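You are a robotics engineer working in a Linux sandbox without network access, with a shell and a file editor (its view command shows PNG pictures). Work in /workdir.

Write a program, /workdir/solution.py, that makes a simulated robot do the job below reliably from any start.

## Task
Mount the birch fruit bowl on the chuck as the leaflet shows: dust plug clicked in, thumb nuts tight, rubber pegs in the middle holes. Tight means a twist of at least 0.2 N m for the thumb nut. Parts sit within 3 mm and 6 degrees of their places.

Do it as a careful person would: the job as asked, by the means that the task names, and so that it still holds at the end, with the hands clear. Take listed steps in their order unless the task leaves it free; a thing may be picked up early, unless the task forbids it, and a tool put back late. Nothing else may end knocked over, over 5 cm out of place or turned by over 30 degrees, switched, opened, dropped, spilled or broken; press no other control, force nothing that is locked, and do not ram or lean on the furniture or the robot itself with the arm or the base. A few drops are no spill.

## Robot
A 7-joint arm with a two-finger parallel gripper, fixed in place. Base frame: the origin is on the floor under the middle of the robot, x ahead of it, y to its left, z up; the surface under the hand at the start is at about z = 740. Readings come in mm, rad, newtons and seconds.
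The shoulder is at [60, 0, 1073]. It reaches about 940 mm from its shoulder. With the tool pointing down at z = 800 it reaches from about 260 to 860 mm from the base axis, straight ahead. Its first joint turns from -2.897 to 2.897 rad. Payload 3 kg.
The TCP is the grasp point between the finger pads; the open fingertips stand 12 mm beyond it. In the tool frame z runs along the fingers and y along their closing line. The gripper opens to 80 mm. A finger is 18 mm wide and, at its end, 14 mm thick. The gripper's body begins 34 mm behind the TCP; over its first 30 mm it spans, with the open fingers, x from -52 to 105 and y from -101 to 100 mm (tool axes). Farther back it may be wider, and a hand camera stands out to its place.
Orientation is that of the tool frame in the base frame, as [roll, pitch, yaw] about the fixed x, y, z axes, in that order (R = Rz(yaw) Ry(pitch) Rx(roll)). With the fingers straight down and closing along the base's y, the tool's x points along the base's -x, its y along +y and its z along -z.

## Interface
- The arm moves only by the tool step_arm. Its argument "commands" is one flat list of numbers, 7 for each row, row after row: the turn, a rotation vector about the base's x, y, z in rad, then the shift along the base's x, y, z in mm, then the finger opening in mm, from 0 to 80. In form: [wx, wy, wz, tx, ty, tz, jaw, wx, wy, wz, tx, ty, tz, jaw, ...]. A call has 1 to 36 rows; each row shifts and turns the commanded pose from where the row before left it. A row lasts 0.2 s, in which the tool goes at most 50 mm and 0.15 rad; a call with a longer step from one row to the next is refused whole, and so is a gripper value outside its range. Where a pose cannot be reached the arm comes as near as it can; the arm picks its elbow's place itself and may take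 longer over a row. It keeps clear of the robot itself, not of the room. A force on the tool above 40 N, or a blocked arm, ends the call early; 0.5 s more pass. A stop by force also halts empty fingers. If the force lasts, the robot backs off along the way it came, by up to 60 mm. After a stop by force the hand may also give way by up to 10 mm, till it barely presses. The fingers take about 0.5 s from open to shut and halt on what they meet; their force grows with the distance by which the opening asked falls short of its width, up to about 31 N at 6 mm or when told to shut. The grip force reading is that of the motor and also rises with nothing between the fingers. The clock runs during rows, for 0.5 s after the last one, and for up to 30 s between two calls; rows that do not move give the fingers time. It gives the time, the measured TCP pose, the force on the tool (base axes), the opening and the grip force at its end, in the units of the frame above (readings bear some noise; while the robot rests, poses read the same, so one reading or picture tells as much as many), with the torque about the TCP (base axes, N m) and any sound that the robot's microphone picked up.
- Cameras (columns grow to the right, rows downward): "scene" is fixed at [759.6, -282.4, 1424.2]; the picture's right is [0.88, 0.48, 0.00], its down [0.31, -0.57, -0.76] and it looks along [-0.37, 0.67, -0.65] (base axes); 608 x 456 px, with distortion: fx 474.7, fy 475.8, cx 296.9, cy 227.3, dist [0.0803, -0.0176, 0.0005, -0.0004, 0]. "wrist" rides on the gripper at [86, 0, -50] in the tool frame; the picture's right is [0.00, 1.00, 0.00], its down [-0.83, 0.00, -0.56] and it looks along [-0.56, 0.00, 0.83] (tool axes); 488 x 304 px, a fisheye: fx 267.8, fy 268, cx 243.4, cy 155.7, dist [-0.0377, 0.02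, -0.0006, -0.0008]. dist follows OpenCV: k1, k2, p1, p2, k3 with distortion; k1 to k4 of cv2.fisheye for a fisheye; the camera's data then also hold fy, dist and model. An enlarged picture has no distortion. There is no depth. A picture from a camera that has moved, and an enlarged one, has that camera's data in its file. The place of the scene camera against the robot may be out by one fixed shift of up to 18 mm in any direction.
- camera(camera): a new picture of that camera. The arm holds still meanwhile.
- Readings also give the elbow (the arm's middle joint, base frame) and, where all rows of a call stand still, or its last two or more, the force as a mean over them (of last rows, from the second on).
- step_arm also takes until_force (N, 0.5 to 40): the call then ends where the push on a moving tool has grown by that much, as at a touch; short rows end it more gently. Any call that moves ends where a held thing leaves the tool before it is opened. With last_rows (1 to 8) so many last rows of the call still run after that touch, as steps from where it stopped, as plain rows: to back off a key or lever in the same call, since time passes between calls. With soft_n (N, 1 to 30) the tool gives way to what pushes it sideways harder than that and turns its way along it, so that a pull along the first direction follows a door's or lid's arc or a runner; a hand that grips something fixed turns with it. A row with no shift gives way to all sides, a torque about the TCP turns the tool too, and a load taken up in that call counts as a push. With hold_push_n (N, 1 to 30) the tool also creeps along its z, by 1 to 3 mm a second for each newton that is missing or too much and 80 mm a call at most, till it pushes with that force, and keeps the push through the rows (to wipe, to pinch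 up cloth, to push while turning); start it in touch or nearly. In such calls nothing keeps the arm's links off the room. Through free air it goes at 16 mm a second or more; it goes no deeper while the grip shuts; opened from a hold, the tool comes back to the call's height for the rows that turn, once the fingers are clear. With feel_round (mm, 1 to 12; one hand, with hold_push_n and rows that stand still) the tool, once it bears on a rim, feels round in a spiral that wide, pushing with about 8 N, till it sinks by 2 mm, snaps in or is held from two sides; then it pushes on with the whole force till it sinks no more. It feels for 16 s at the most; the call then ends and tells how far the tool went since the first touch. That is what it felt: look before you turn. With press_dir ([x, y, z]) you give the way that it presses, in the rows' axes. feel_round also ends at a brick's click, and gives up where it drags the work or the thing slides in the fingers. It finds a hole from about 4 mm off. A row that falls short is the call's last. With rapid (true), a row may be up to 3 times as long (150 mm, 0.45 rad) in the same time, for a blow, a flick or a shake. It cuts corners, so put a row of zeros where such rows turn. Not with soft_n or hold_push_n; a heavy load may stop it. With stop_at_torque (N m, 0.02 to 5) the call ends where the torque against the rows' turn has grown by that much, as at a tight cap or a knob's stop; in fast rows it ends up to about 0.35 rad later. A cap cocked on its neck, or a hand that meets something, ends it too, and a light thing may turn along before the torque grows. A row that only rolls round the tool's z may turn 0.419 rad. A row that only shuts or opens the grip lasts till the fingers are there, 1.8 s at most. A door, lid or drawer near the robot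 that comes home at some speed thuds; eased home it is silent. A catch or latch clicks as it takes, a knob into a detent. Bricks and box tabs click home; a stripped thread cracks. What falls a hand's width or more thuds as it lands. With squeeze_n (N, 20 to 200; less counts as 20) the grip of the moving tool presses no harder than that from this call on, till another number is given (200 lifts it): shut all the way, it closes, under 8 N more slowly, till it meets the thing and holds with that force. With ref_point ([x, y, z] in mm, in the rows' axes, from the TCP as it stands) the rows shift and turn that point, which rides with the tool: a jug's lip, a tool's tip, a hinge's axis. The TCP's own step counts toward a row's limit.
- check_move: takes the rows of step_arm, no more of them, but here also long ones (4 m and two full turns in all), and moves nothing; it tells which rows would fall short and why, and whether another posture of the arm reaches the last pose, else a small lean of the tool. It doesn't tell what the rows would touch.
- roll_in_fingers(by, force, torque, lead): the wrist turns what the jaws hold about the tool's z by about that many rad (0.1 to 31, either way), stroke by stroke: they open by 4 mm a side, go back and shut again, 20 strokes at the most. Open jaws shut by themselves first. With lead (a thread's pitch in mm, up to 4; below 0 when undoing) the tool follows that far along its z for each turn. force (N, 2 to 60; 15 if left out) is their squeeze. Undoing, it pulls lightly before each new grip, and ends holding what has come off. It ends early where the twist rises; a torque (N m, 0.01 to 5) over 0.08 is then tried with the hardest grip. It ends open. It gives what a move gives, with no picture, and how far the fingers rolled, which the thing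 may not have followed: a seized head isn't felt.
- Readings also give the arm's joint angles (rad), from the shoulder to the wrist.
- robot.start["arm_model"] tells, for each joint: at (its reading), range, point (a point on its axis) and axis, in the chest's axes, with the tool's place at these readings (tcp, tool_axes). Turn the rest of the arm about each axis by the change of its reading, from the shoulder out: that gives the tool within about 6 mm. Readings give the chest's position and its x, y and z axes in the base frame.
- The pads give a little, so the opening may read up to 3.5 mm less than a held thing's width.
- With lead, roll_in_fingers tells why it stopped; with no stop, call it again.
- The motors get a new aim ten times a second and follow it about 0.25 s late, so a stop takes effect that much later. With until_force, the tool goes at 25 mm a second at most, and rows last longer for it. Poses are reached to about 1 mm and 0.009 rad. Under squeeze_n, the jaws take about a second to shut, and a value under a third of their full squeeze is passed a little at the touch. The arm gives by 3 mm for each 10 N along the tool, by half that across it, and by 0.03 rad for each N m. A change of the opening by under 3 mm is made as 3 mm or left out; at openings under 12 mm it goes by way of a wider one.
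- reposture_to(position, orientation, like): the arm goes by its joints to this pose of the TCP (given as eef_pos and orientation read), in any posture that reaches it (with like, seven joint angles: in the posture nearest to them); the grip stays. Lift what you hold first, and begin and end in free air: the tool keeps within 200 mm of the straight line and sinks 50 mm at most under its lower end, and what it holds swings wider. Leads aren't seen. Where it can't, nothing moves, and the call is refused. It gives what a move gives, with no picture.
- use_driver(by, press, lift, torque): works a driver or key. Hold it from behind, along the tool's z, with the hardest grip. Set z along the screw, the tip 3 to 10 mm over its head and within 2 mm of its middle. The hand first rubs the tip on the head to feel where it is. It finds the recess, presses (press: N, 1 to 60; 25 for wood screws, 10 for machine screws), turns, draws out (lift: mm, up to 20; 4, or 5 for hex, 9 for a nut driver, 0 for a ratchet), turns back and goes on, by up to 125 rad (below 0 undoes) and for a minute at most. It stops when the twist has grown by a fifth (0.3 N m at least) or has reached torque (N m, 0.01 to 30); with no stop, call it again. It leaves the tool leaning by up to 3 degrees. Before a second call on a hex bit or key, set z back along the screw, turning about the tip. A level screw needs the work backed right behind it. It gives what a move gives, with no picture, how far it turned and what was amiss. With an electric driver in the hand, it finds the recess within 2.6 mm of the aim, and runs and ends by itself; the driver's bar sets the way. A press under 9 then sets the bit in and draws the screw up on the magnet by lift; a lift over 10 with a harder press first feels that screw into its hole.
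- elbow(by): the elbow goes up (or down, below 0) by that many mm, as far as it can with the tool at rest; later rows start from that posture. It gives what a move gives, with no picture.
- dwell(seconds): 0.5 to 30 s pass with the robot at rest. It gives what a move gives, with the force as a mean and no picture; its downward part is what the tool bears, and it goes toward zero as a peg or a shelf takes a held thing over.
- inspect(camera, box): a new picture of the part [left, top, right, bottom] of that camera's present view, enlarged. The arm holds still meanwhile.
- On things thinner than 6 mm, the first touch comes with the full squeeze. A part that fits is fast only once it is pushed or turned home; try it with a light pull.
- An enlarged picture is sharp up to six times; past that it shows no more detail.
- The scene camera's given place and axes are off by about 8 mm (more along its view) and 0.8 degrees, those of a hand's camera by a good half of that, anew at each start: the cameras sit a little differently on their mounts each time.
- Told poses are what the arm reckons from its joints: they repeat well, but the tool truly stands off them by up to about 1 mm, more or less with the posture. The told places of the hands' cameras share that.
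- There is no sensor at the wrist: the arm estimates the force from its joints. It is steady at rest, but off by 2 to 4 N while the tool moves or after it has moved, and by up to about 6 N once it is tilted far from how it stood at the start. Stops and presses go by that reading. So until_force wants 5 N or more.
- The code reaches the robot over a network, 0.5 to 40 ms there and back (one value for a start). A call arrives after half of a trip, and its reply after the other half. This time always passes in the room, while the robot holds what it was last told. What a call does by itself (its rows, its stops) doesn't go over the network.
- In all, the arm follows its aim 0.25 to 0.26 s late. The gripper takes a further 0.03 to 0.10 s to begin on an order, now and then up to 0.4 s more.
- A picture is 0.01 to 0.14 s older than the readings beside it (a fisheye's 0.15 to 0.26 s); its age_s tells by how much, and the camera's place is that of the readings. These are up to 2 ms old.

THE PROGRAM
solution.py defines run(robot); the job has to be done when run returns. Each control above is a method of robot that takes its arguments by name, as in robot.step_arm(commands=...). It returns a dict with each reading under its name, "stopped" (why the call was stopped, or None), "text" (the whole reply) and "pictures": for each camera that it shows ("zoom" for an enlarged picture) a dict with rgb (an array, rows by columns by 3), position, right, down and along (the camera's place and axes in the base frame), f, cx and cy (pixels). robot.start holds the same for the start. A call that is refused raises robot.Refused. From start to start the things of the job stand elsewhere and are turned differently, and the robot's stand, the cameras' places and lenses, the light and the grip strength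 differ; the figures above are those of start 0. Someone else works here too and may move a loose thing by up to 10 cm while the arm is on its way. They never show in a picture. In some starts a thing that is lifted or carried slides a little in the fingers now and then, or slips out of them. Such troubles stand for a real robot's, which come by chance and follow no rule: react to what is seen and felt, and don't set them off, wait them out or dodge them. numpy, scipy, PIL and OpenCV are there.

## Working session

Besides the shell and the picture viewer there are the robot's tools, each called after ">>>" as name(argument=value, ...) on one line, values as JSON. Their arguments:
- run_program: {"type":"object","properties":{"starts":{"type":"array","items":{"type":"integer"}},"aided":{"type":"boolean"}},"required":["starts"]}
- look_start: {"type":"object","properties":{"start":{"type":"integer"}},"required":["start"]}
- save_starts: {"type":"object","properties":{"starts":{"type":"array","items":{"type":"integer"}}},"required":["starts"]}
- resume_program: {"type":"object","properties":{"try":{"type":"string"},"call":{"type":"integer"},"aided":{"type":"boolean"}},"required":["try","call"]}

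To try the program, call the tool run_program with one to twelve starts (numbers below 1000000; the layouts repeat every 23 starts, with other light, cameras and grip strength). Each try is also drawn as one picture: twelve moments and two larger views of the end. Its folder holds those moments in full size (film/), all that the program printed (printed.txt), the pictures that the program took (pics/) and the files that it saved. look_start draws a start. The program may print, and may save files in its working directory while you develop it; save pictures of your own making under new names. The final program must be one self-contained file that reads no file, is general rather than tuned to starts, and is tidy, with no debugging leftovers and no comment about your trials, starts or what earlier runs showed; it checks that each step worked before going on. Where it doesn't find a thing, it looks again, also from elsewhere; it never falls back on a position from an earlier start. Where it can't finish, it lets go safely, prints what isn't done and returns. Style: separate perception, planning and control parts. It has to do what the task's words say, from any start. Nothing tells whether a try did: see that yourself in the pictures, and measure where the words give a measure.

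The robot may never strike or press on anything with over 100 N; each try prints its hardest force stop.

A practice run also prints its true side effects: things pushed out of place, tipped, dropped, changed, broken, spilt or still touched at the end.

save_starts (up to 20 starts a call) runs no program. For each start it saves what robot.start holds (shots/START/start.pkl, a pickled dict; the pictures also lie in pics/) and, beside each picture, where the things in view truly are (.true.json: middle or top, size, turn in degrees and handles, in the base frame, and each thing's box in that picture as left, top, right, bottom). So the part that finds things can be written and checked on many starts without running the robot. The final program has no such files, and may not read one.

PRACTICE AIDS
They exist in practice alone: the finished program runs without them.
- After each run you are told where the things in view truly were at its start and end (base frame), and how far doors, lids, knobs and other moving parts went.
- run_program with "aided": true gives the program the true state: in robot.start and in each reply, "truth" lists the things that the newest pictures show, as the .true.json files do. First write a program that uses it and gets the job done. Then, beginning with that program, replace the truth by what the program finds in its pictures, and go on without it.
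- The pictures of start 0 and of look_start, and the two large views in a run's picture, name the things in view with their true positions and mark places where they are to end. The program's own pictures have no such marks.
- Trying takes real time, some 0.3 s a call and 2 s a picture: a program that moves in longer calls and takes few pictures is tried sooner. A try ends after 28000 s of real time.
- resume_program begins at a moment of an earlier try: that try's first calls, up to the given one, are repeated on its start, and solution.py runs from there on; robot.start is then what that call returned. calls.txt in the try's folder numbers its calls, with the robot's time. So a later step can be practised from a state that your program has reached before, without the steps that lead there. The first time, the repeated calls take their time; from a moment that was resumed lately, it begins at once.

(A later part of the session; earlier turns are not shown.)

```bash
cd /workdir; ls; wc -l src/*; cat src/00_head.py src/10_base.py src/30_view.py
```

```text
__pycache__
an.py
build.sh
dev.py
devlib.py
devrun.py
geo1.py
geo2.py
geo3.py
geo4.py
pics
pics.py
prog.py
runs
shots
solution.py
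src
start0
stub.py
t28.py
t_b57.py
t_bias.py
t_bowl.py
t_cal.py
t_cal3.py
t_det.py
t_groove.py
t_held.py
t_held2.py
t_lag.py
t_obs.py
t_peg.py
t_peg2.py
t_plan.py
t_plan2.py
t_reach.py
t_reach2.py
t_shine.py
t_shine2.py
tmp
tr.sh
   16 src/00_head.py
  135 src/10_base.py
  228 src/30_view.py
   98 src/40_parts.py
  187 src/45_find.py
  124 src/48_bench.py
  253 src/50_plan.py
  102 src/60_arm.py
   66 src/65_scout.py
  296 src/70_job.py
 1505 total
"""Mounts the fruit bowl in the chuck's button jaws, in the order of the leaflet.

Lengths are in mm and angles in rad. Perception fits the outlines of the kit's
parts to pictures from the hand camera, planning picks grasps and routes that
keep clear of what has been seen, and control carries them out and checks them.
"""

import collections
import copy
import dataclasses
import itertools

import cv2
import numpy as np
from scipy.spatial import ConvexHull, cKDTree
from scipy.spatial.transform import Rotation
# ============================================================================
# Geometry
# ============================================================================

UP = np.array([0.0, 0.0, 1.0])
FINGERS_DOWN = np.diag([-1.0, 1.0, -1.0])
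QUARTERS = np.arange(4) * np.pi / 2
SHOULDER = np.array([60.0, 0.0, 1073.0])


def wrap(angle, period=2 * np.pi):
    return (angle + period / 2) % period - period / 2


def unit(vector):
    return vector / np.maximum(np.linalg.norm(vector, axis=-1, keepdims=True), 1e-9)


def turn(rotvec):
    return Rotation.from_rotvec(rotvec).as_matrix()


def polar(radius, angle, z=0.0):
    radius, angle, z = np.broadcast_arrays(radius, angle, z)
    return np.stack([radius * np.cos(angle), radius * np.sin(angle), z], axis=-1).astype(float)


def lattice(xs, ys=None):
    """A level grid of points, indexed by row (y) and column (x)."""
    return np.stack(np.broadcast_arrays(xs[None], (xs if ys is None else ys)[:, None], 0.0), axis=-1)


def bearing(vector):
    return float(np.arctan2(vector[1], vector[0]))


def angle_about(axis, start, end):
    return np.arctan2(np.sum(np.cross(start, end) * axis, axis=-1), np.sum(start * end, axis=-1))


def apart(a, b):
    """Level distance between points."""
    return np.linalg.norm((np.asarray(a) - np.asarray(b))[..., :2], axis=-1)


class Pose:
    """A rigid placement: position p in mm and rotation matrix R."""

    def __init__(self, p=(0.0, 0.0, 0.0), R=np.eye(3)):
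        self.p, self.R = np.array(p, float), np.array(R, float)

    @classmethod
    def level(cls, p, yaw=0.0):
        return cls(p, turn(UP * yaw))

    @classmethod
    def tool(cls, p, heading, pitch=0.0):
        """Fingers down, the camera looking along heading; pitch tips its view downward."""
        return cls(p, turn(UP * heading) @ turn([0.0, pitch, 0.0]) @ FINGERS_DOWN)

    def __matmul__(self, other):
        return Pose(self.p + self.R @ other.p, self.R @ other.R)

    def __call__(self, points):
        return np.asarray(points, float) @ self.R.T + self.p

    def inverse(self):
        return Pose(-self.R.T @ self.p, self.R.T)

    def moved(self, shift, rotvec=(0.0, 0.0, 0.0)):
        """Shifted, and turned about its own origin, both in the outer axes."""
        return Pose(self.p + shift, turn(rotvec) @ self.R)

    def raised(self, height):
        return Pose(self.p + UP * height, self.R)

    def turn_to(self, other):
        return Rotation.from_matrix(other.R @ self.R.T).as_rotvec()

    @property
    def yaw(self):
        return bearing(self.R[:, 0])

    @property
    def heading(self):
        return wrap(bearing(self.R[:, 1]) - np.pi / 2)

    @property
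    def lean(self):
        return float(np.arccos(np.clip(self.R[2, 2], -1.0, 1.0)))


def ring(radius, z, centre=(0.0, 0.0), count=48):
    return polar(radius, np.arange(count) * 2 * np.pi / count, z) + [centre[0], centre[1], 0.0]


def lathe(*profile, count=48):
    return np.concatenate([ring(radius, z, count=count) for radius, z in profile])


def box(xs, ys, zs):
    return np.array(list(itertools.product(xs, ys, zs)), float)


def grown(points, margin):
    """Corners whose hull holds the points with a margin (one value, or one for each axis)."""
    return (np.reshape(points, (-1, 1, 3)) + box(*[(-1, 1)] * 3) * margin).reshape(-1, 3)


class Solid:
    """The convex hull of some points."""

    def __init__(self, points):
        hull = ConvexHull(points)
        self.corners, self.faces = hull.points[hull.vertices], hull.points[hull.simplices]
        self.planes = np.unique(hull.equations.round(3), axis=0)

    def distance(self, points):
        """How far the points are outside, at least; below 0 inside."""
        return (points @ self.planes[:, :3].T + self.planes[:, 3]).max(axis=-1)

    def skin(self, spacing=4.0):
        """Points all over the surface."""
        points = []
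        for face in self.faces:
            count = int(np.linalg.norm(np.ptp(face, axis=0)) / spacing) + 1
            i, j = np.triu_indices(count + 1)
            points.append(np.column_stack([i, j - i, count - j]) / count @ face)
        points = np.concatenate(points)
        return points[np.unique((points / spacing).round(), axis=0, return_index=True)[1]]


def drum(radius, bottom, top, centre=(0.0, 0.0)):
    return Solid(lathe((radius, bottom), (radius, top), count=16) + [centre[0], centre[1], 0.0])

# ============================================================================
# Perception: pictures and outline fitting
# ============================================================================

FAINTEST_EDGE = 2.5


class View:
    """A picture, the place and lens of its camera, and the solids known to stand in its way."""

    def __init__(self, picture, mount=Pose(), blockers=()):
        self.blockers = list(blockers)
        self.rgb = np.asarray(picture["rgb"], np.float32)
        axes = np.column_stack([picture["right"], picture["down"], picture["along"]])
        self.told = Pose(picture["position"], Rotation.from_matrix(axes).as_matrix())
        self.camera = self.told @ mount
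        self.focal = np.array([picture["f"], picture.get("fy", picture["f"])], float)
        self.centre = np.array([picture["cx"], picture["cy"]], float)
        self.model = picture.get("model")
        self.dist = np.array(picture.get("dist", ()), float)
        self.signals = {}

    def remounted(self, mount):
        view = copy.copy(self)
        view.camera = self.told @ mount
        return view

    def _fisheye_gain(self, angle):
        return np.polyval([*self.dist[::-1], 1.0], angle ** 2)

    def project(self, points):
        local = (np.asarray(points, float) - self.camera.p) @ self.camera.R
        if self.model == "fisheye":
            angle = np.arctan2(np.linalg.norm(local[..., :2], axis=-1, keepdims=True), local[..., 2:])
            angle = np.minimum(angle, 1.6)
            flat = unit(local[..., :2]) * angle * self._fisheye_gain(angle)
        else:
            flat = local[..., :2] / np.maximum(local[..., 2:], 1e-3)
            if self.model is not None:
                k1, k2, p1, p2, k3 = self.dist
                x, y = flat[..., 0], flat[..., 1]
                r2 = np.minimum(x * x + y * y, 1.2)
                gain = 1 + r2 * (k1 + r2 * (k2 + r2 * k3))
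                flat = np.stack([x * gain + 2 * p1 * x * y + p2 * (r2 + 2 * x * x),
                                 y * gain + 2 * p2 * x * y + p1 * (r2 + 2 * y * y)], axis=-1)
        return np.clip(flat * self.focal + self.centre, -1e5, 1e5)

    def hulls(self, solids):
        """The outlines in the picture of convex solids, as far as they lie in front of the camera."""
        outlines = []
        for solid in solids:
            depth = ((solid - self.camera.p) @ self.camera.R[:, 2] - 25.0)[:, None]
            front = depth[:, 0] > 0
            share = (depth[front] / (depth[front] - depth[~front].T))[..., None]
            cuts = solid[front, None] * (1 - share) + solid[~front] * share
            if front.any():
                outlines.append(cv2.convexHull(np.float32(self.project(np.vstack([solid[front], *cuts])))))
        return outlines

    def unblocked(self, blockers=()):
        """An image that is 1 where no known solid stands in the way."""
        free = np.ones(self.rgb.shape[:2], np.float32)
        for hull in self.hulls([*self.blockers, *blockers]):
            cv2.fillConvexPoly(free, hull.astype(np.int32), 0.0)
        return free

    def sees(self, pixels, margin=2.0):
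        size = np.array(self.rgb.shape[1::-1])
        return np.all((pixels >= margin) & (pixels <= size - 1 - margin), axis=-1)

    def mm_per_pixel(self, points):
        offset = np.asarray(points, float) - self.camera.p
        if self.model == "fisheye":
            return np.linalg.norm(offset, axis=-1) / self.focal[0]
        return np.maximum(offset @ self.camera.R[:, 2], 1.0) / self.focal[0]

    def signal(self, weights):
        """A slightly smoothed mix of the colour channels."""
        if weights not in self.signals:
            self.signals[weights] = cv2.GaussianBlur(self.rgb @ np.float32(weights), (0, 0), 0.8)
        return self.signals[weights]

    def sample(self, image, pixels):
        pixels = np.asarray(pixels, np.float32)
        grid = pixels if pixels.ndim == 3 else pixels[None]
        values = cv2.remap(image, grid[..., 0], grid[..., 1], cv2.INTER_LINEAR,
                           borderMode=cv2.BORDER_REPLICATE)
        return values if pixels.ndim == 3 else values[0]


class Shape:
    """What a part looks like: a union of convex solids, and level rims.

    The part stands out from its surroundings in the colour mix `signal`. Of
    the solids' outline only the stretch between the heights `span` is used.
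    Each rim is a closed, anticlockwise loop of points with a sign: +1 if the
    signal is higher inside it, -1 if it is lower. An edge of the opposite
    sign, as shiny metal can show, counts with the weight `shine`.
    """

    def __init__(self, signal, solids=(), rims=(), span=(-np.inf, np.inf), spacing=1.0, shine=0.0):
        self.signal, self.solids, self.rims = signal, solids, rims
        self.span, self.spacing, self.shine = span, spacing, shine

    def outline(self, view, pose):
        """Points of the part's visible edges, and the picture direction in which the signal falls."""
        points, normals = [np.zeros((0, 3))], [np.zeros((0, 2))]
        hulls = view.hulls(map(pose, self.solids))
        for index, solid in enumerate(self.solids):
            order = cv2.convexHull(view.project(pose(solid)).astype(np.float32), returnPoints=False)
            loop, normal = self._along(view, pose, solid[order.ravel()])
            keep = (loop[:, 2] >= self.span[0]) & (loop[:, 2] <= self.span[1])
            keep &= ~covered(view.project(pose(loop)) + normal, hulls[:index] + hulls[index + 1:])
            points.append(loop[keep])
            normals.append(normal[keep])
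        for rim, sign in self.rims:
            loop, normal = self._along(view, pose, rim)
            points.append(loop)
            normals.append(sign * normal)
        return np.concatenate(points), np.concatenate(normals)

    def _along(self, view, pose, corners):
        """Evenly spaced points of a closed loop, with outward normals in the picture."""
        ring = np.vstack([corners, corners[:1]])
        length = np.r_[0.0, np.cumsum(np.linalg.norm(np.diff(ring, axis=0), axis=1))]
        marks = np.arange(self.spacing / 2, length[-1], self.spacing)

        def at(distance):
            return np.column_stack([np.interp(distance % length[-1], length, axis) for axis in ring.T])

        tangent = unit(view.project(pose(at(marks + 0.3))) - view.project(pose(at(marks - 0.3))))
        area = cv2.contourArea(view.project(pose(corners)).astype(np.float32), True)
        return at(marks), np.sign(area) * np.column_stack([tangent[:, 1], -tangent[:, 0]])


def covered(pixels, hulls):
    """Which pixels lie inside any of the convex polygons."""
    hidden = np.zeros(len(pixels), bool)
    for hull in hulls:
        corners = hull.reshape(-1, 2)
        sides = np.roll(corners, -1, axis=0) - corners
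        offset = pixels[:, None] - corners
        cross = sides[:, 0] * offset[..., 1] - sides[:, 1] * offset[..., 0]
        hidden |= np.all(cross >= 0, axis=1) | np.all(cross <= 0, axis=1)
    return hidden


class Edges:
    """Where the edges of a shape are found in one view, searched for `reach` mm about a pose."""

    def __init__(self, view, shape, pose, reach, blockers=()):
        points, normals = shape.outline(view, pose)
        pixels = view.project(pose(points))
        usable = view.sees(pixels, 4.0) & ~covered(pixels, view.hulls([*view.blockers, *blockers]))
        self.view, self.shown = view, float(usable.sum()) / max(len(usable), 1)
        self.expected = int(usable.sum())
        points, normals, pixels = points[usable], normals[usable], pixels[usable]
        scale = view.mm_per_pixel(pose(points))
        found, offset = np.zeros(len(points), bool), np.zeros(len(points))
        if len(points):
            found, offset = self._steepest(shape, pixels, normals, max(reach / np.median(scale), 2.0))
        self.points, self.normals, self.scale = points[found], normals[found], scale[found]
        self.pixels = (pixels + offset[:, None] * normals)[found]

    def _steepest(self, shape, pixels, normals, reach):
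        image = self.view.signal(shape.signal)
        steps = np.arange(-np.ceil(reach) - 1.5, np.ceil(reach) + 1.6, 0.5)
        along = np.column_stack([-normals[:, 1], normals[:, 0]])
        line = pixels[:, None] + steps[None, :, None] * normals[:, None]
        profile = np.mean([self.view.sample(image, line + side * along[:, None]) for side in (-1, 0, 1)], axis=0)
        fall = profile[:, :-2] - profile[:, 2:]
        fall = np.maximum(fall, -shape.shine * fall)
        peak = (fall[:, 1:-1] >= fall[:, :-2]) & (fall[:, 1:-1] > fall[:, 2:])
        merit = np.where(peak, fall[:, 1:-1], 0.0) * (1 - 0.4 * (steps[2:-2] / steps[-1]) ** 2)
        best, rows = merit.argmax(axis=1), np.arange(len(pixels))
        left, top, right = (fall[rows, best + k] for k in range(3))
        nudge = 0.25 * (left - right) / np.minimum(left - 2 * top + right, -1e-6)
        return merit[rows, best] > FAINTEST_EDGE, steps[best + 2] + np.clip(nudge, -0.25, 0.25)

    def misfit(self, pose, view=None):
        """Distance in mm between each edge found and the shape's edge at this pose."""
        pixels = (view or self.view).project(pose(self.points))
        return np.sum((pixels - self.pixels) * self.normals, axis=1) * self.scale

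    def support(self, pose):
        """The share of the edges in view that lie where this pose has them."""
        close = np.abs(self.misfit(pose)) < np.maximum(0.35, 0.9 * self.scale)
        return float(close.sum()) / max(self.expected, 12)


def robust_solve(misfit, spread, tolerance, start=None):
    """Gauss-Newton that discounts outliers; `spread` is each parameter's likely size."""
    spread = np.asarray(spread, float)
    x = np.zeros(len(spread)) if start is None else np.array(start, float)
    for _ in range(6):
        residual = misfit(x)
        slopes = np.column_stack([(misfit(x + 1e-3 * step) - residual) * 1e3 for step in np.diag(spread)])
        weight = 1 / (tolerance ** 2 + residual ** 2) * tolerance ** 2 / (tolerance ** 2 + residual ** 2) / 4
        normal = slopes.T @ (slopes * weight[:, None]) + np.eye(len(x))
        change = -np.linalg.solve(normal, slopes.T @ (weight * residual) + x / spread)
        x += change * spread
        if np.abs(slopes @ change).max(initial=0.0) < 0.01:
            break
    return x


Fit = collections.namedtuple("Fit", "pose support shown")


def fit_shape(view, shape, guess, spread, reach, blockers=(), pivot=None):
    """Refines a pose. `spread` gives the likely shift along and turn about the x, y and z of `pivot`, or of the guess."""
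    spread, pivot = np.asarray(spread, float), pivot or guess
    free = np.flatnonzero(spread)

    def placed(x):
        change = np.zeros(6)
        change[free] = x
        return pivot @ Pose(change[:3], turn(change[3:])) @ pivot.inverse() @ guess

    x = np.zeros(len(free))
    for width in [*np.geomspace(max(reach, 0.8), 0.8, 2 + int(reach > 1.5) + int(reach > 4) * 2), 0.6]:
        edges = Edges(view, shape, placed(x), width, blockers)
        if len(edges.points) < 8:
            return Fit(guess, 0.0, edges.shown)
        tolerance = max(0.4 * width, 0.5 * np.median(edges.scale))
        x = robust_solve(lambda x: edges.misfit(placed(x)), spread[free], tolerance, x)
    return Fit(placed(x), edges.support(placed(x)), edges.shown)
```

```bash
cd /workdir; cat src/40_parts.py src/45_find.py src/48_bench.py
```

```text
# ============================================================================
# Perception: the kit (z = 0 where a part rests; on the chuck, at the jaws' top)
# ============================================================================

BRIGHT, DARK = (0.33, 0.34, 0.33), (-0.5, -0.4, -0.1)
RED, YELLOW = (1.0, -0.7, -0.3), (0.7, 0.3, -1.0)
WOOD = ((0.35, 0.9), 0.25)

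LEAFLET_HEIGHT, LEAFLET_BORDER = 310.0, 35.0
JAW_HEIGHT, BORE_TOP = 82.0, -4.0
STUD_RADIUS, STUD_TOP, DOWEL_RADIUS = 38.0, 23.0, 81.3
PLATE_TOP, PLATE_RADIUS, PEG_RING = 8.0, 126.6, 103.9
PLUG_TOP, PLUG_SNAP = 25.6, 6.4
NUT_THREAD = 6.0
LUG = np.array([64.8, 0.0, 21.0])
LUG_SOLID = box((55.4, 74.2), (-11.0, 11.0), (PLATE_TOP, LUG[2]))
PLATE_HOLES = np.vstack([[STUD_RADIUS, 0, 0], [DOWEL_RADIUS, 0, 0],
                         *(polar([88.8, PEG_RING, 118.0], side * np.pi / 8) for side in (-1, 1))])
JAWS = [Pose.level((0, 0, 0), angle) for angle in QUARTERS]


def sector(z, count=40):
    """The edge of a jaw plate."""
    def arc(radius, count):
        half = np.pi / 4 - np.arcsin(1.0 / radius)
        return polar(radius, np.linspace(-half, half, count), z)
    return np.vstack([arc(PLATE_RADIUS, count), arc(21.0, count // 4)[::-1]])


CHUCK = Shape(DARK, [jaw(box((20.15, 88.15), (-11.95, 11.95), (BORE_TOP, 0))) for jaw in JAWS],
              span=(-0.01, 1.0), spacing=1.5)
PLUG = Shape(RED, [lathe((10.0, 0), (10.0, 8.4)),
                   lathe((13.25, 8.4), (14.1, 9.2), (14.1, 24.4), (13.75, 25.2), (12.95, PLUG_TOP))], spacing=0.7)
NUT = Shape(YELLOW, [lathe((8.0, 0), (8.0, 14.1)),
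                     lathe((12.8, 14.1), (12.8, 24.1), (12.1, 24.8), (10.8, 25.4))], spacing=0.7)
PEG = Shape(DARK, [lathe((8.55, 0), (8.55, 13.1), (6.45, 18.65), (5.85, 19.25))], spacing=0.5)
BOWL = Shape(YELLOW, [lathe((93.2, 0), (93.6, 5), (93.3, 10), (91.5, 17), (87.7, 25), (81.7, 33), (72.2, 40), (53, 46), count=96),
                      lathe((25, 45), (25, 64))], spacing=2.5)
PLATE = Shape(BRIGHT, rims=[(ring(3.1, PLATE_TOP, hole, 24), -1) for hole in PLATE_HOLES] + [(sector(PLATE_TOP), 1)])

CHUCK_BULK = [drum(60.0, -JAW_HEIGHT, BORE_TOP)] + [solid for jaw in JAWS for solid in (
    Solid(jaw(box((20, 88), (-12, 12), (-22, 0)))),
    drum(3.0, 0.0, STUD_TOP, jaw([STUD_RADIUS, 0, 0])), drum(3.0, 0.0, PLATE_TOP, jaw([DOWEL_RADIUS, 0, 0])))]


@dataclasses.dataclass(eq=False)
class Kind:
    """A kind of part: how it looks, how it is held and where it goes."""

    name: str
    shape: Shape
    colour: object          # marks its colour in a plan view
    radius: float
    waist: float            # the height of its widest place
    bulk: list              # convex solids that hold it
    pinch: tuple            # the point between the pads
    floor: float            # the fingertips stay above this height
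    width: float            # between the pads
    seats: list             # its poses on the chuck
    mouth: float            # it may first touch this far above its seat
    proud: float = 0.0      # it rests this far above its seat till it is pressed or screwed home
    stands_on: float = 0.0  # height of its holder

    def __post_init__(self):
        self.skin = np.concatenate([solid.skin() for solid in self.bulk])


PLUGS = Kind(
    "dust plug", PLUG, lambda plan: plan.tint((-0.5, 0.22), 0.35), radius=14.1, waist=20.0,
    bulk=[drum(10.0, 0.0, 8.4), drum(14.1, 8.4, PLUG_TOP)], pinch=(0, 0, 20.0), floor=12.0, width=27.0,
    seats=[Pose((0, 0, 11.0 - PLUG_TOP))], mouth=10.6, proud=PLUG_SNAP)
PLATES = Kind(
    "jaw plate", PLATE, None, radius=60.0, waist=PLATE_TOP,
    bulk=[Solid(np.vstack([sector(0.0, 8), sector(PLATE_TOP, 8)])), Solid(LUG_SOLID)],
    pinch=(LUG[0], 0, 16.0), floor=10.0, width=20.5, seats=JAWS, mouth=STUD_TOP)
NUTS = Kind(
    "thumb nut", NUT, lambda plan: plan.tint((0.45, 1.0), 0.58), radius=12.8, waist=19.0,
    bulk=[drum(8.0, 0.0, 14.1), drum(12.8, 14.1, 25.4)], pinch=(0, 0, 20.5), floor=11.0, width=24.7,
    seats=[Pose(jaw([STUD_RADIUS, 0, PLATE_TOP])) for jaw in JAWS], mouth=STUD_TOP - PLATE_TOP, proud=NUT_THREAD)
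PEGS = Kind(
    "rubber peg", PEG, lambda plan: 0.33 * (plan.black() - plan.tint(*WOOD)), radius=8.5, waist=10.0,
    bulk=[drum(4.0, -8.0, 0.0), drum(8.55, 0.0, 19.25)], pinch=(0, 0, 9.0), floor=3.0, width=16.0,
    seats=[Pose(polar(PEG_RING, angle, PLATE_TOP)) for angle in np.arange(1, 16, 2) * np.pi / 8],
    mouth=8.0, stands_on=15.0)
BOWLS = Kind(
    "fruit bowl", BOWL, lambda plan: plan.tint(*WOOD), radius=94.0, waist=15.0,
    bulk=[Solid(lathe((94, 0), (92, 17), (82, 33), (72, 41), (54, 48), (25, 51), count=24)), drum(25.0, 50.0, 65.0)],
    pinch=(0, 0, 60.0), floor=54.0, width=50.0, seats=[Pose((0, 0, PLATE_TOP))], mouth=19.25)
KINDS = (PLUGS, PLATES, NUTS, PEGS, BOWLS)


def fingers(opening):
    """The corners of the fingers' convex pieces, in the tool frame."""
    inner = opening / 2
    return [piece * [1, side, 1] for side in (-1, 1) for piece in (
        box((-9, 9), (inner, inner + 14), (-12, 12)),
        np.vstack([box((-10, 10), (inner + 3, inner + 16), (-8,)), box((-11, 11), (inner + 3, inner + 34), (-34,))]))]

# ============================================================================
# Perception: finding things
# ============================================================================

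WORK_RADIUS = 1000.0        # about the shoulder
BENCH_RADIUS = 620.0        # about the chuck


class PlanView:
    """A picture redrawn as if seen from straight above, true for things at one height."""

    def __init__(self, view, height, scale, blockers=(), about=SHOULDER, radius=WORK_RADIUS):
        def shows(points):
            steep = unit(view.camera.p - points)[..., 2] > 0.4
            return view.sees(view.project(points)) & steep & (apart(points, about) < radius)

        coarse = lattice(np.arange(-radius, radius, 20.0)) + [about[0], about[1], height]
        shown = coarse[shows(coarse)] if shows(coarse).any() else coarse[0, :1]
        self.origin, self.scale = shown.min(axis=0) - [20.0, 20.0, 0.0], scale
        points = self.origin + lattice(*(np.arange(0.0, span + 40.0, scale) for span in np.ptp(shown, axis=0)[:2]))
        pixels = view.project(points)
        self.valid = shows(points) & (view.sample(view.unblocked(blockers), pixels) > 0.99)
        self.rgb = view.sample(view.rgb, pixels)

    def tint(self, hues, least_saturation):
        """Where the colour is warm; a hue of 0 is red and of 1 yellow."""
        red, green, blue = np.moveaxis(self.rgb, -1, 0)
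        hue = (green - blue) / np.maximum(red - blue, 1.0)
        return 1.0 * ((red - blue > least_saturation * red + 5) & (hue > hues[0]) & (hue < hues[1]))

    def black(self):
        shade = self.shade()
        return (shade < np.nan_to_num(self.mean_over(shade, np.ones((41, 41)))) - 0.45) * (1 - self.tint((-1, 2), 0.4))

    def shade(self):
        return np.log(self.rgb.mean(axis=-1) + 12)

    def mean_over(self, image, stencil):
        """The image's mean under the stencil, wherever at least a third of that is in view; else NaN."""
        stencil = np.float32(stencil) / stencil.sum()
        total, share = (cv2.filter2D(np.float32(layer), -1, stencil, borderType=cv2.BORDER_CONSTANT)
                        for layer in (image * self.valid, self.valid))
        return np.where(share > 0.33, total / np.maximum(share, 0.33), np.nan)

    def contrast(self, image, inside, outside):
        return np.nan_to_num(self.mean_over(image, inside) - self.mean_over(image, outside))

    def stencil_points(self, radius):
        count = np.ceil(radius / self.scale)
        return lattice(np.arange(-count, count + 1) * self.scale)

    def peaks(self, scores, least, spacing, count):
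        """The highest peaks in a stack of score maps, each as (place, index of its map)."""
        best, which = np.max(scores, axis=0), np.argmax(scores, axis=0)
        found = []
        while len(found) < count and best.max() > least:
            row, column = np.unravel_index(best.argmax(), best.shape)
            found.append((self.origin + [column * self.scale, row * self.scale, 0.0], which[row, column]))
            cv2.circle(best, (int(column), int(row)), int(spacing / self.scale), 0.0, -1)
        return found


def find_chuck(view, height, **region):
    """Fits of the chuck at the places that show a dark cross of its size, the best first."""
    plan = PlanView(view, height, 3.0, **region)
    grid, shade = plan.stencil_points(100.0), plan.shade()
    yaws, scores = np.radians(np.arange(0, 90, 5)), []
    for yaw in yaws:
        arms = []
        for angle in QUARTERS:
            along, across, _ = np.moveaxis(grid @ turn(UP * (yaw + angle)), -1, 0)
            span = (along > 28) & (along < 86)
            arms.append(plan.contrast(shade, span & (abs(abs(across) - 20) < 7), span & (abs(across) < 11)))
        scores.append(np.clip(arms, -0.3, 0.6).mean(axis=0) + np.clip(np.min(arms, axis=0), -0.3, 0.3))
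    fits = [fit_shape(view, CHUCK, Pose.level(place, yaws[index]), [8, 8, 8, 0, 0, 0.1], 6.0)
            for place, index in plan.peaks(scores, 0.15, 40.0, 5)]
    return sorted((fit for fit in fits if fit.shown > 0.6), key=lambda fit: -fit.support)


def calibrate(views, chuck):
    """The hand camera's error of mounting and the chuck's pose that best explain views from several sides."""
    edges = []
    for view in views:
        for fit in find_chuck(view, chuck.p[2], about=chuck.p, radius=150.0)[:1]:
            guess = Pose.level(fit.pose.p, chuck.yaw + wrap(fit.pose.yaw - chuck.yaw, np.pi / 2))
            fit = fit_shape(view, CHUCK, guess, [5, 5, 5, 0.015, 0.015, 0.02], 2.0)
            if fit.support > 0.6:
                edges.append(Edges(view, CHUCK, fit.pose, 0.8))
    if len(edges) < 5:
        return None

    def unpack(x):
        return Pose(x[:3], turn(x[3:6])), chuck.moved(x[6:9], UP * x[9])

    def misfit(x):
        mount, pose = unpack(x)
        return np.concatenate([found.misfit(pose, found.view.remounted(mount)) for found in edges])

    x = None
    for tolerance in (15.0, 3.0, 0.8):
        x = robust_solve(misfit, [5, 5, 5, 0.015, 0.015, 0.015, 20, 20, 20, 0.1], tolerance, x)
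    return unpack(x) if np.median(np.abs(misfit(x))) < 0.8 else None


def plate_guesses(view, height, blockers, **region):
    """Poses at which the picture shows a light sector of a plate's size."""
    plan = PlanView(view, height + PLATE_TOP, 3.0, blockers, **region)
    grid, shade = plan.stencil_points(108.0), plan.shade()
    yaws, scores = np.radians(np.arange(0, 360, 10)), []
    for yaw in yaws:
        x, y, _ = np.moveaxis(grid @ turn(UP * yaw) + LUG, -1, 0)
        depths = np.array([(x - y) / np.sqrt(2) - 1, (x + y) / np.sqrt(2) - 1, PLATE_RADIUS - np.hypot(x, y)])
        sides = []
        for side in range(3):
            beside = (np.delete(depths, side, axis=0).min(axis=0) > 8) & (np.hypot(x, y) > 25)
            sides.append(plan.contrast(shade, beside & (abs(depths[side] - 7) < 5), beside & (abs(depths[side] + 7) < 5)))
        scores.append(np.tanh(np.array(sides) / 0.3).mean(axis=0))
    return [Pose.level(place - UP * PLATE_TOP, yaws[index]) @ Pose(-LUG * [1, 1, 0])
            for place, index in plan.peaks(scores, 0.25, 40.0, 6)]


def round_guesses(view, kind, height, blockers, **region):
    """Poses at which the picture shows a patch of the kind's colour and size."""
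    plan = PlanView(view, height + kind.waist, max(1.5, kind.radius / 25), blockers, **region)
    distance = np.linalg.norm(plan.stencil_points(1.8 * kind.radius), axis=-1) / kind.radius
    score = plan.contrast(kind.colour(plan), distance < 0.9, (distance > 1.2) & (distance < 1.8))
    return [Pose(place - UP * kind.waist) for place, _ in plan.peaks([score], 0.35, 2 * kind.radius, len(kind.seats) + 4)]


def refit(view, kind, guess, reach, blockers=()):
    """Fits a part that stands level at the guess's height."""
    if kind is PLATES:
        return fit_shape(view, PLATE, guess, [reach, reach, 0, 0, 0, reach / 60], reach, [*blockers, guess(LUG_SOLID)])
    return fit_shape(view, kind.shape, guess, [reach, reach, 0, 0, 0, 0], reach, blockers)


def find_parts(view, kind, table, blockers=(), **region):
    """Fits of the upright parts of one kind that the picture shows."""
    height = table + kind.stands_on
    guesses = (plate_guesses(view, height, blockers, **region) if kind is PLATES
               else round_guesses(view, kind, height, blockers, **region))
    fits = [refit(view, kind, guess, np.clip(kind.radius / 3, 4.0, 9.0), blockers) for guess in guesses]
    return [fit for fit in fits if fit.support > 0.45 and fit.shown > 0.5]


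def triangulate(first, second):
    """The points in space of the features that two undistorted pictures share."""
    sift, rays, descriptors = cv2.SIFT_create(), [], []
    for view in (first, second):
        grey = np.uint8(view.rgb.mean(axis=-1))
        keys, described = sift.detectAndCompute(grey, np.uint8(view.unblocked()))
        if len(keys) < 2:
            return np.zeros((0, 3))
        flat = (np.array([key.pt for key in keys]) - view.centre) / view.focal
        rays.append(unit(np.column_stack([flat, np.ones(len(flat))])) @ view.camera.R.T)
        descriptors.append(described)
    points = []
    for best, rival in cv2.BFMatcher().knnMatch(*descriptors, k=2):
        lines = np.column_stack([rays[0][best.queryIdx], -rays[1][best.trainIdx]])
        baseline = second.camera.p - first.camera.p
        depths = np.linalg.lstsq(lines, baseline, rcond=None)[0]
        if best.distance < 0.85 * rival.distance and np.linalg.norm(lines @ depths - baseline) < 4.0:
            points.append(first.camera.p + depths[0] * lines[:, 0])
    return np.reshape(points, (-1, 3))


def find_leaflet(views, table):
    """The corners of the printed board that leans behind the chuck, or None."""
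    points = np.vstack([triangulate(*pair) for pair in itertools.combinations(views, 2)])
    points = points[(points[:, 2] > table + 15) & (apart(points, SHOULDER) < 1300)]
    if len(points) < 20:
        return None
    trios = points[np.random.default_rng(0).integers(len(points), size=(600, 3))]
    normals = unit(np.cross(trios[:, 1] - trios[:, 0], trios[:, 2] - trios[:, 0]))
    on_plane = np.abs(np.einsum("tk,tpk->tp", normals, points - trios[:, :1])) < 4.0
    on_plane[(np.abs(normals[:, 2]) > 0.85) | (np.linalg.norm(normals, axis=1) < 0.5)] = False
    points = points[on_plane[on_plane.sum(axis=1).argmax()]]
    if len(points) < 20:
        return None
    middle = points.mean(axis=0)
    normal = np.linalg.svd(points - middle, full_matrices=False)[2][2]
    across = unit(np.cross(UP, normal))
    slope = np.cross(normal, across)
    sides = np.percentile((points - middle) @ across, [1, 99]) + [-LEAFLET_BORDER, LEAFLET_BORDER]
    foot = (table - middle[2]) / slope[2]
    return middle + box(sides, (foot, foot + LEAFLET_HEIGHT), (0.0,))[:, :2] @ [across, slope]

# ============================================================================
# Perception: the map of the bench
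# ============================================================================

@dataclasses.dataclass(eq=False)
class Part:
    kind: Kind
    pose: Pose

    @property
    def spot(self):
        return self.pose(self.kind.pinch)

    def corners(self):
        return [self.pose(solid.corners) for solid in self.kind.bulk]


class Bench:
    """Where the chuck, the fixed things and the parts are, as last seen."""

    def __init__(self, chuck, leaflet):
        self.chuck, self.table = chuck, chuck.p[2] - JAW_HEIGHT
        self.loose, self.mounted = [], []
        self.fixtures, self.fixed_skin = [], np.zeros((0, 3))
        self.footprints, self.holders, self.ruled_out = [], [], []
        for solid in CHUCK_BULK:
            self.add_fixture(chuck(solid.corners))
        if leaflet is not None:
            self.add_fixture(grown(leaflet, 3.0))

    def add_fixture(self, corners):
        self.fixtures.append(corners)
        self.fixed_skin = np.vstack([self.fixed_skin, Solid(corners).skin()])
        self.footprints.append(corners[corners[:, 2] < self.table + 5])

    def others(self, part):
        return [other for other in self.loose + self.mounted if other is not part]

    def skin(self, without=None):
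        """Points all over everything that stands on the bench."""
        return np.vstack([self.fixed_skin, *(part.pose(part.kind.skin) for part in self.others(without))])

    def blockers(self, height, without=None):
        """What of the known things rises above this height, and so can hide things there."""
        solids = self.fixtures + [corners for part in self.others(without) for corners in part.corners()]
        return [np.maximum(corners, [-np.inf, -np.inf, height]) for corners in solids if corners[:, 2].max() > height + 3]

    def free_seats(self, kind):
        """Where parts of this kind are yet to be set down on the chuck, the farthest from the arm first."""
        seats = [Part(kind, self.chuck @ seat.raised(kind.proud)) for seat in kind.seats]
        return [seat.pose for seat in sorted(seats, key=lambda seat: -apart(seat.spot, SHOULDER))
                if all(apart(seat.spot, part.spot) > 10 for part in self.mounted if part.kind is kind)]

    def missing(self, kind):
        return len(kind.seats) - sum(part.kind is kind for part in self.loose + self.mounted)

    def take_stock(self, views, kind, about, radius):
        """Enters missing parts of a kind, those first that most pictures agree on."""
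        blockers = self.blockers(self.table + kind.stands_on + kind.waist)
        sightings = [(Part(kind, fit.pose), fit.support ** 2, view.mm_per_pixel(fit.pose.p)) for view in views
                     for fit in find_parts(view, kind, self.table, blockers, about=about, radius=radius)]

        def credit(part):
            doubted = any(other.kind is kind and apart(other.spot, part.spot) < 15 for other in self.ruled_out)
            return sum(weight for other, weight, _ in sightings if apart(other.spot, part.spot) < 12) * (0.2 if doubted else 1)

        for part, _, _ in sorted(sightings, key=lambda seen: seen[2] / seen[1] - 100 * credit(seen[0])):
            if self.missing(kind) and credit(part) > 0.45 and self.has_room_for(part):
                self.enter(part)

    def has_room_for(self, part):
        return all(apart(part.spot, other.spot) > 0.6 * (part.kind.radius + other.kind.radius) for other in self.loose)

    def enter(self, part):
        self.loose.append(part)
        self.footprints.extend(part.corners())
        if part.kind.stands_on and all(apart(holder.p, part.spot) > 10 for holder in self.holders):
            self.holders.append(part.pose)
            self.add_fixture(lathe((36, self.table), (36, part.pose.p[2]), count=12) + part.pose.p * [1, 1, 0])

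    def dressed(self, part, seats):
        """The bench as it will be with this part gone from its place, and ones like it at the seats."""
        future = copy.copy(self)
        future.loose = [other for other in self.loose if other is not part]
        future.mounted = self.mounted + [Part(part.kind, seat) for seat in seats]
        return future

    def sight(self, view, part, reach):
        """Fits a loose part anew. True if it is there."""
        blockers = self.blockers(part.pose.p[2] + part.kind.waist, part)
        fit = refit(view, part.kind, part.pose, reach, blockers)
        if fit.support < 0.5 or fit.shown < 0.25:
            return False
        part.pose = fit.pose
        return True

    def sight_chuck(self, view, blockers):
        """The chuck's pose as this picture shows it, from the plates on it or else from its jaws."""
        plates = [self.chuck.inverse() @ part.pose for part in self.mounted if part.kind is PLATES]
        shape = Shape(BRIGHT, rims=[(plate(rim), sign) for plate in plates for rim, sign in PLATE.rims]) if plates else CHUCK
        height = self.chuck.p[2] + (PLATE_TOP if plates else 0.0)
        fit = fit_shape(view, shape, self.chuck, [1, 1, 1, 0, 0, 0.004], 2.0, [*blockers, *self.blockers(height)])
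        return fit.pose if fit.support > 0.5 and fit.shown > 0.08 else self.chuck

    def sight_placed(self, view, part):
        """The pose of a part that has been left on the chuck, where it may sit high or tilted; None if it isn't seen."""
        blockers = self.blockers(part.pose.p[2] + part.kind.waist, part) + own_blockers(part)
        fits = [fit_shape(view, part.kind.shape, part.pose.raised(height), [0.5, 0.5, 4.0, 0.01, 0.01, 0.005], 3.0, blockers)
                for height in (0.0, 5.0, -5.0)]
        fit = max(fits, key=lambda fit: fit.support)
        return fit.pose if fit.support > 0.45 else None


def own_blockers(part):
    return [part.pose(LUG_SOLID)] if part.kind is PLATES else []


def sight_held(view, part, tool):
    """The pose of a part between the fingers, where it may have slid or swivelled; None if it isn't seen."""
    snug, loose = (fit_shape(view, part.kind.shape, part.pose, spread, reach, own_blockers(part), Pose(part.spot, tool.R))
                   for spread, reach in (([1.0, 0.5, 1.0, 0.003, 0.005, 0.02], 2.5), ([3.0, 0.5, 3.0, 0.01, 0.1, 0.03], 6.0)))
    fit = loose if loose.support > snug.support + 0.1 else snug
    return fit.pose if fit.support > 0.4 else None
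```

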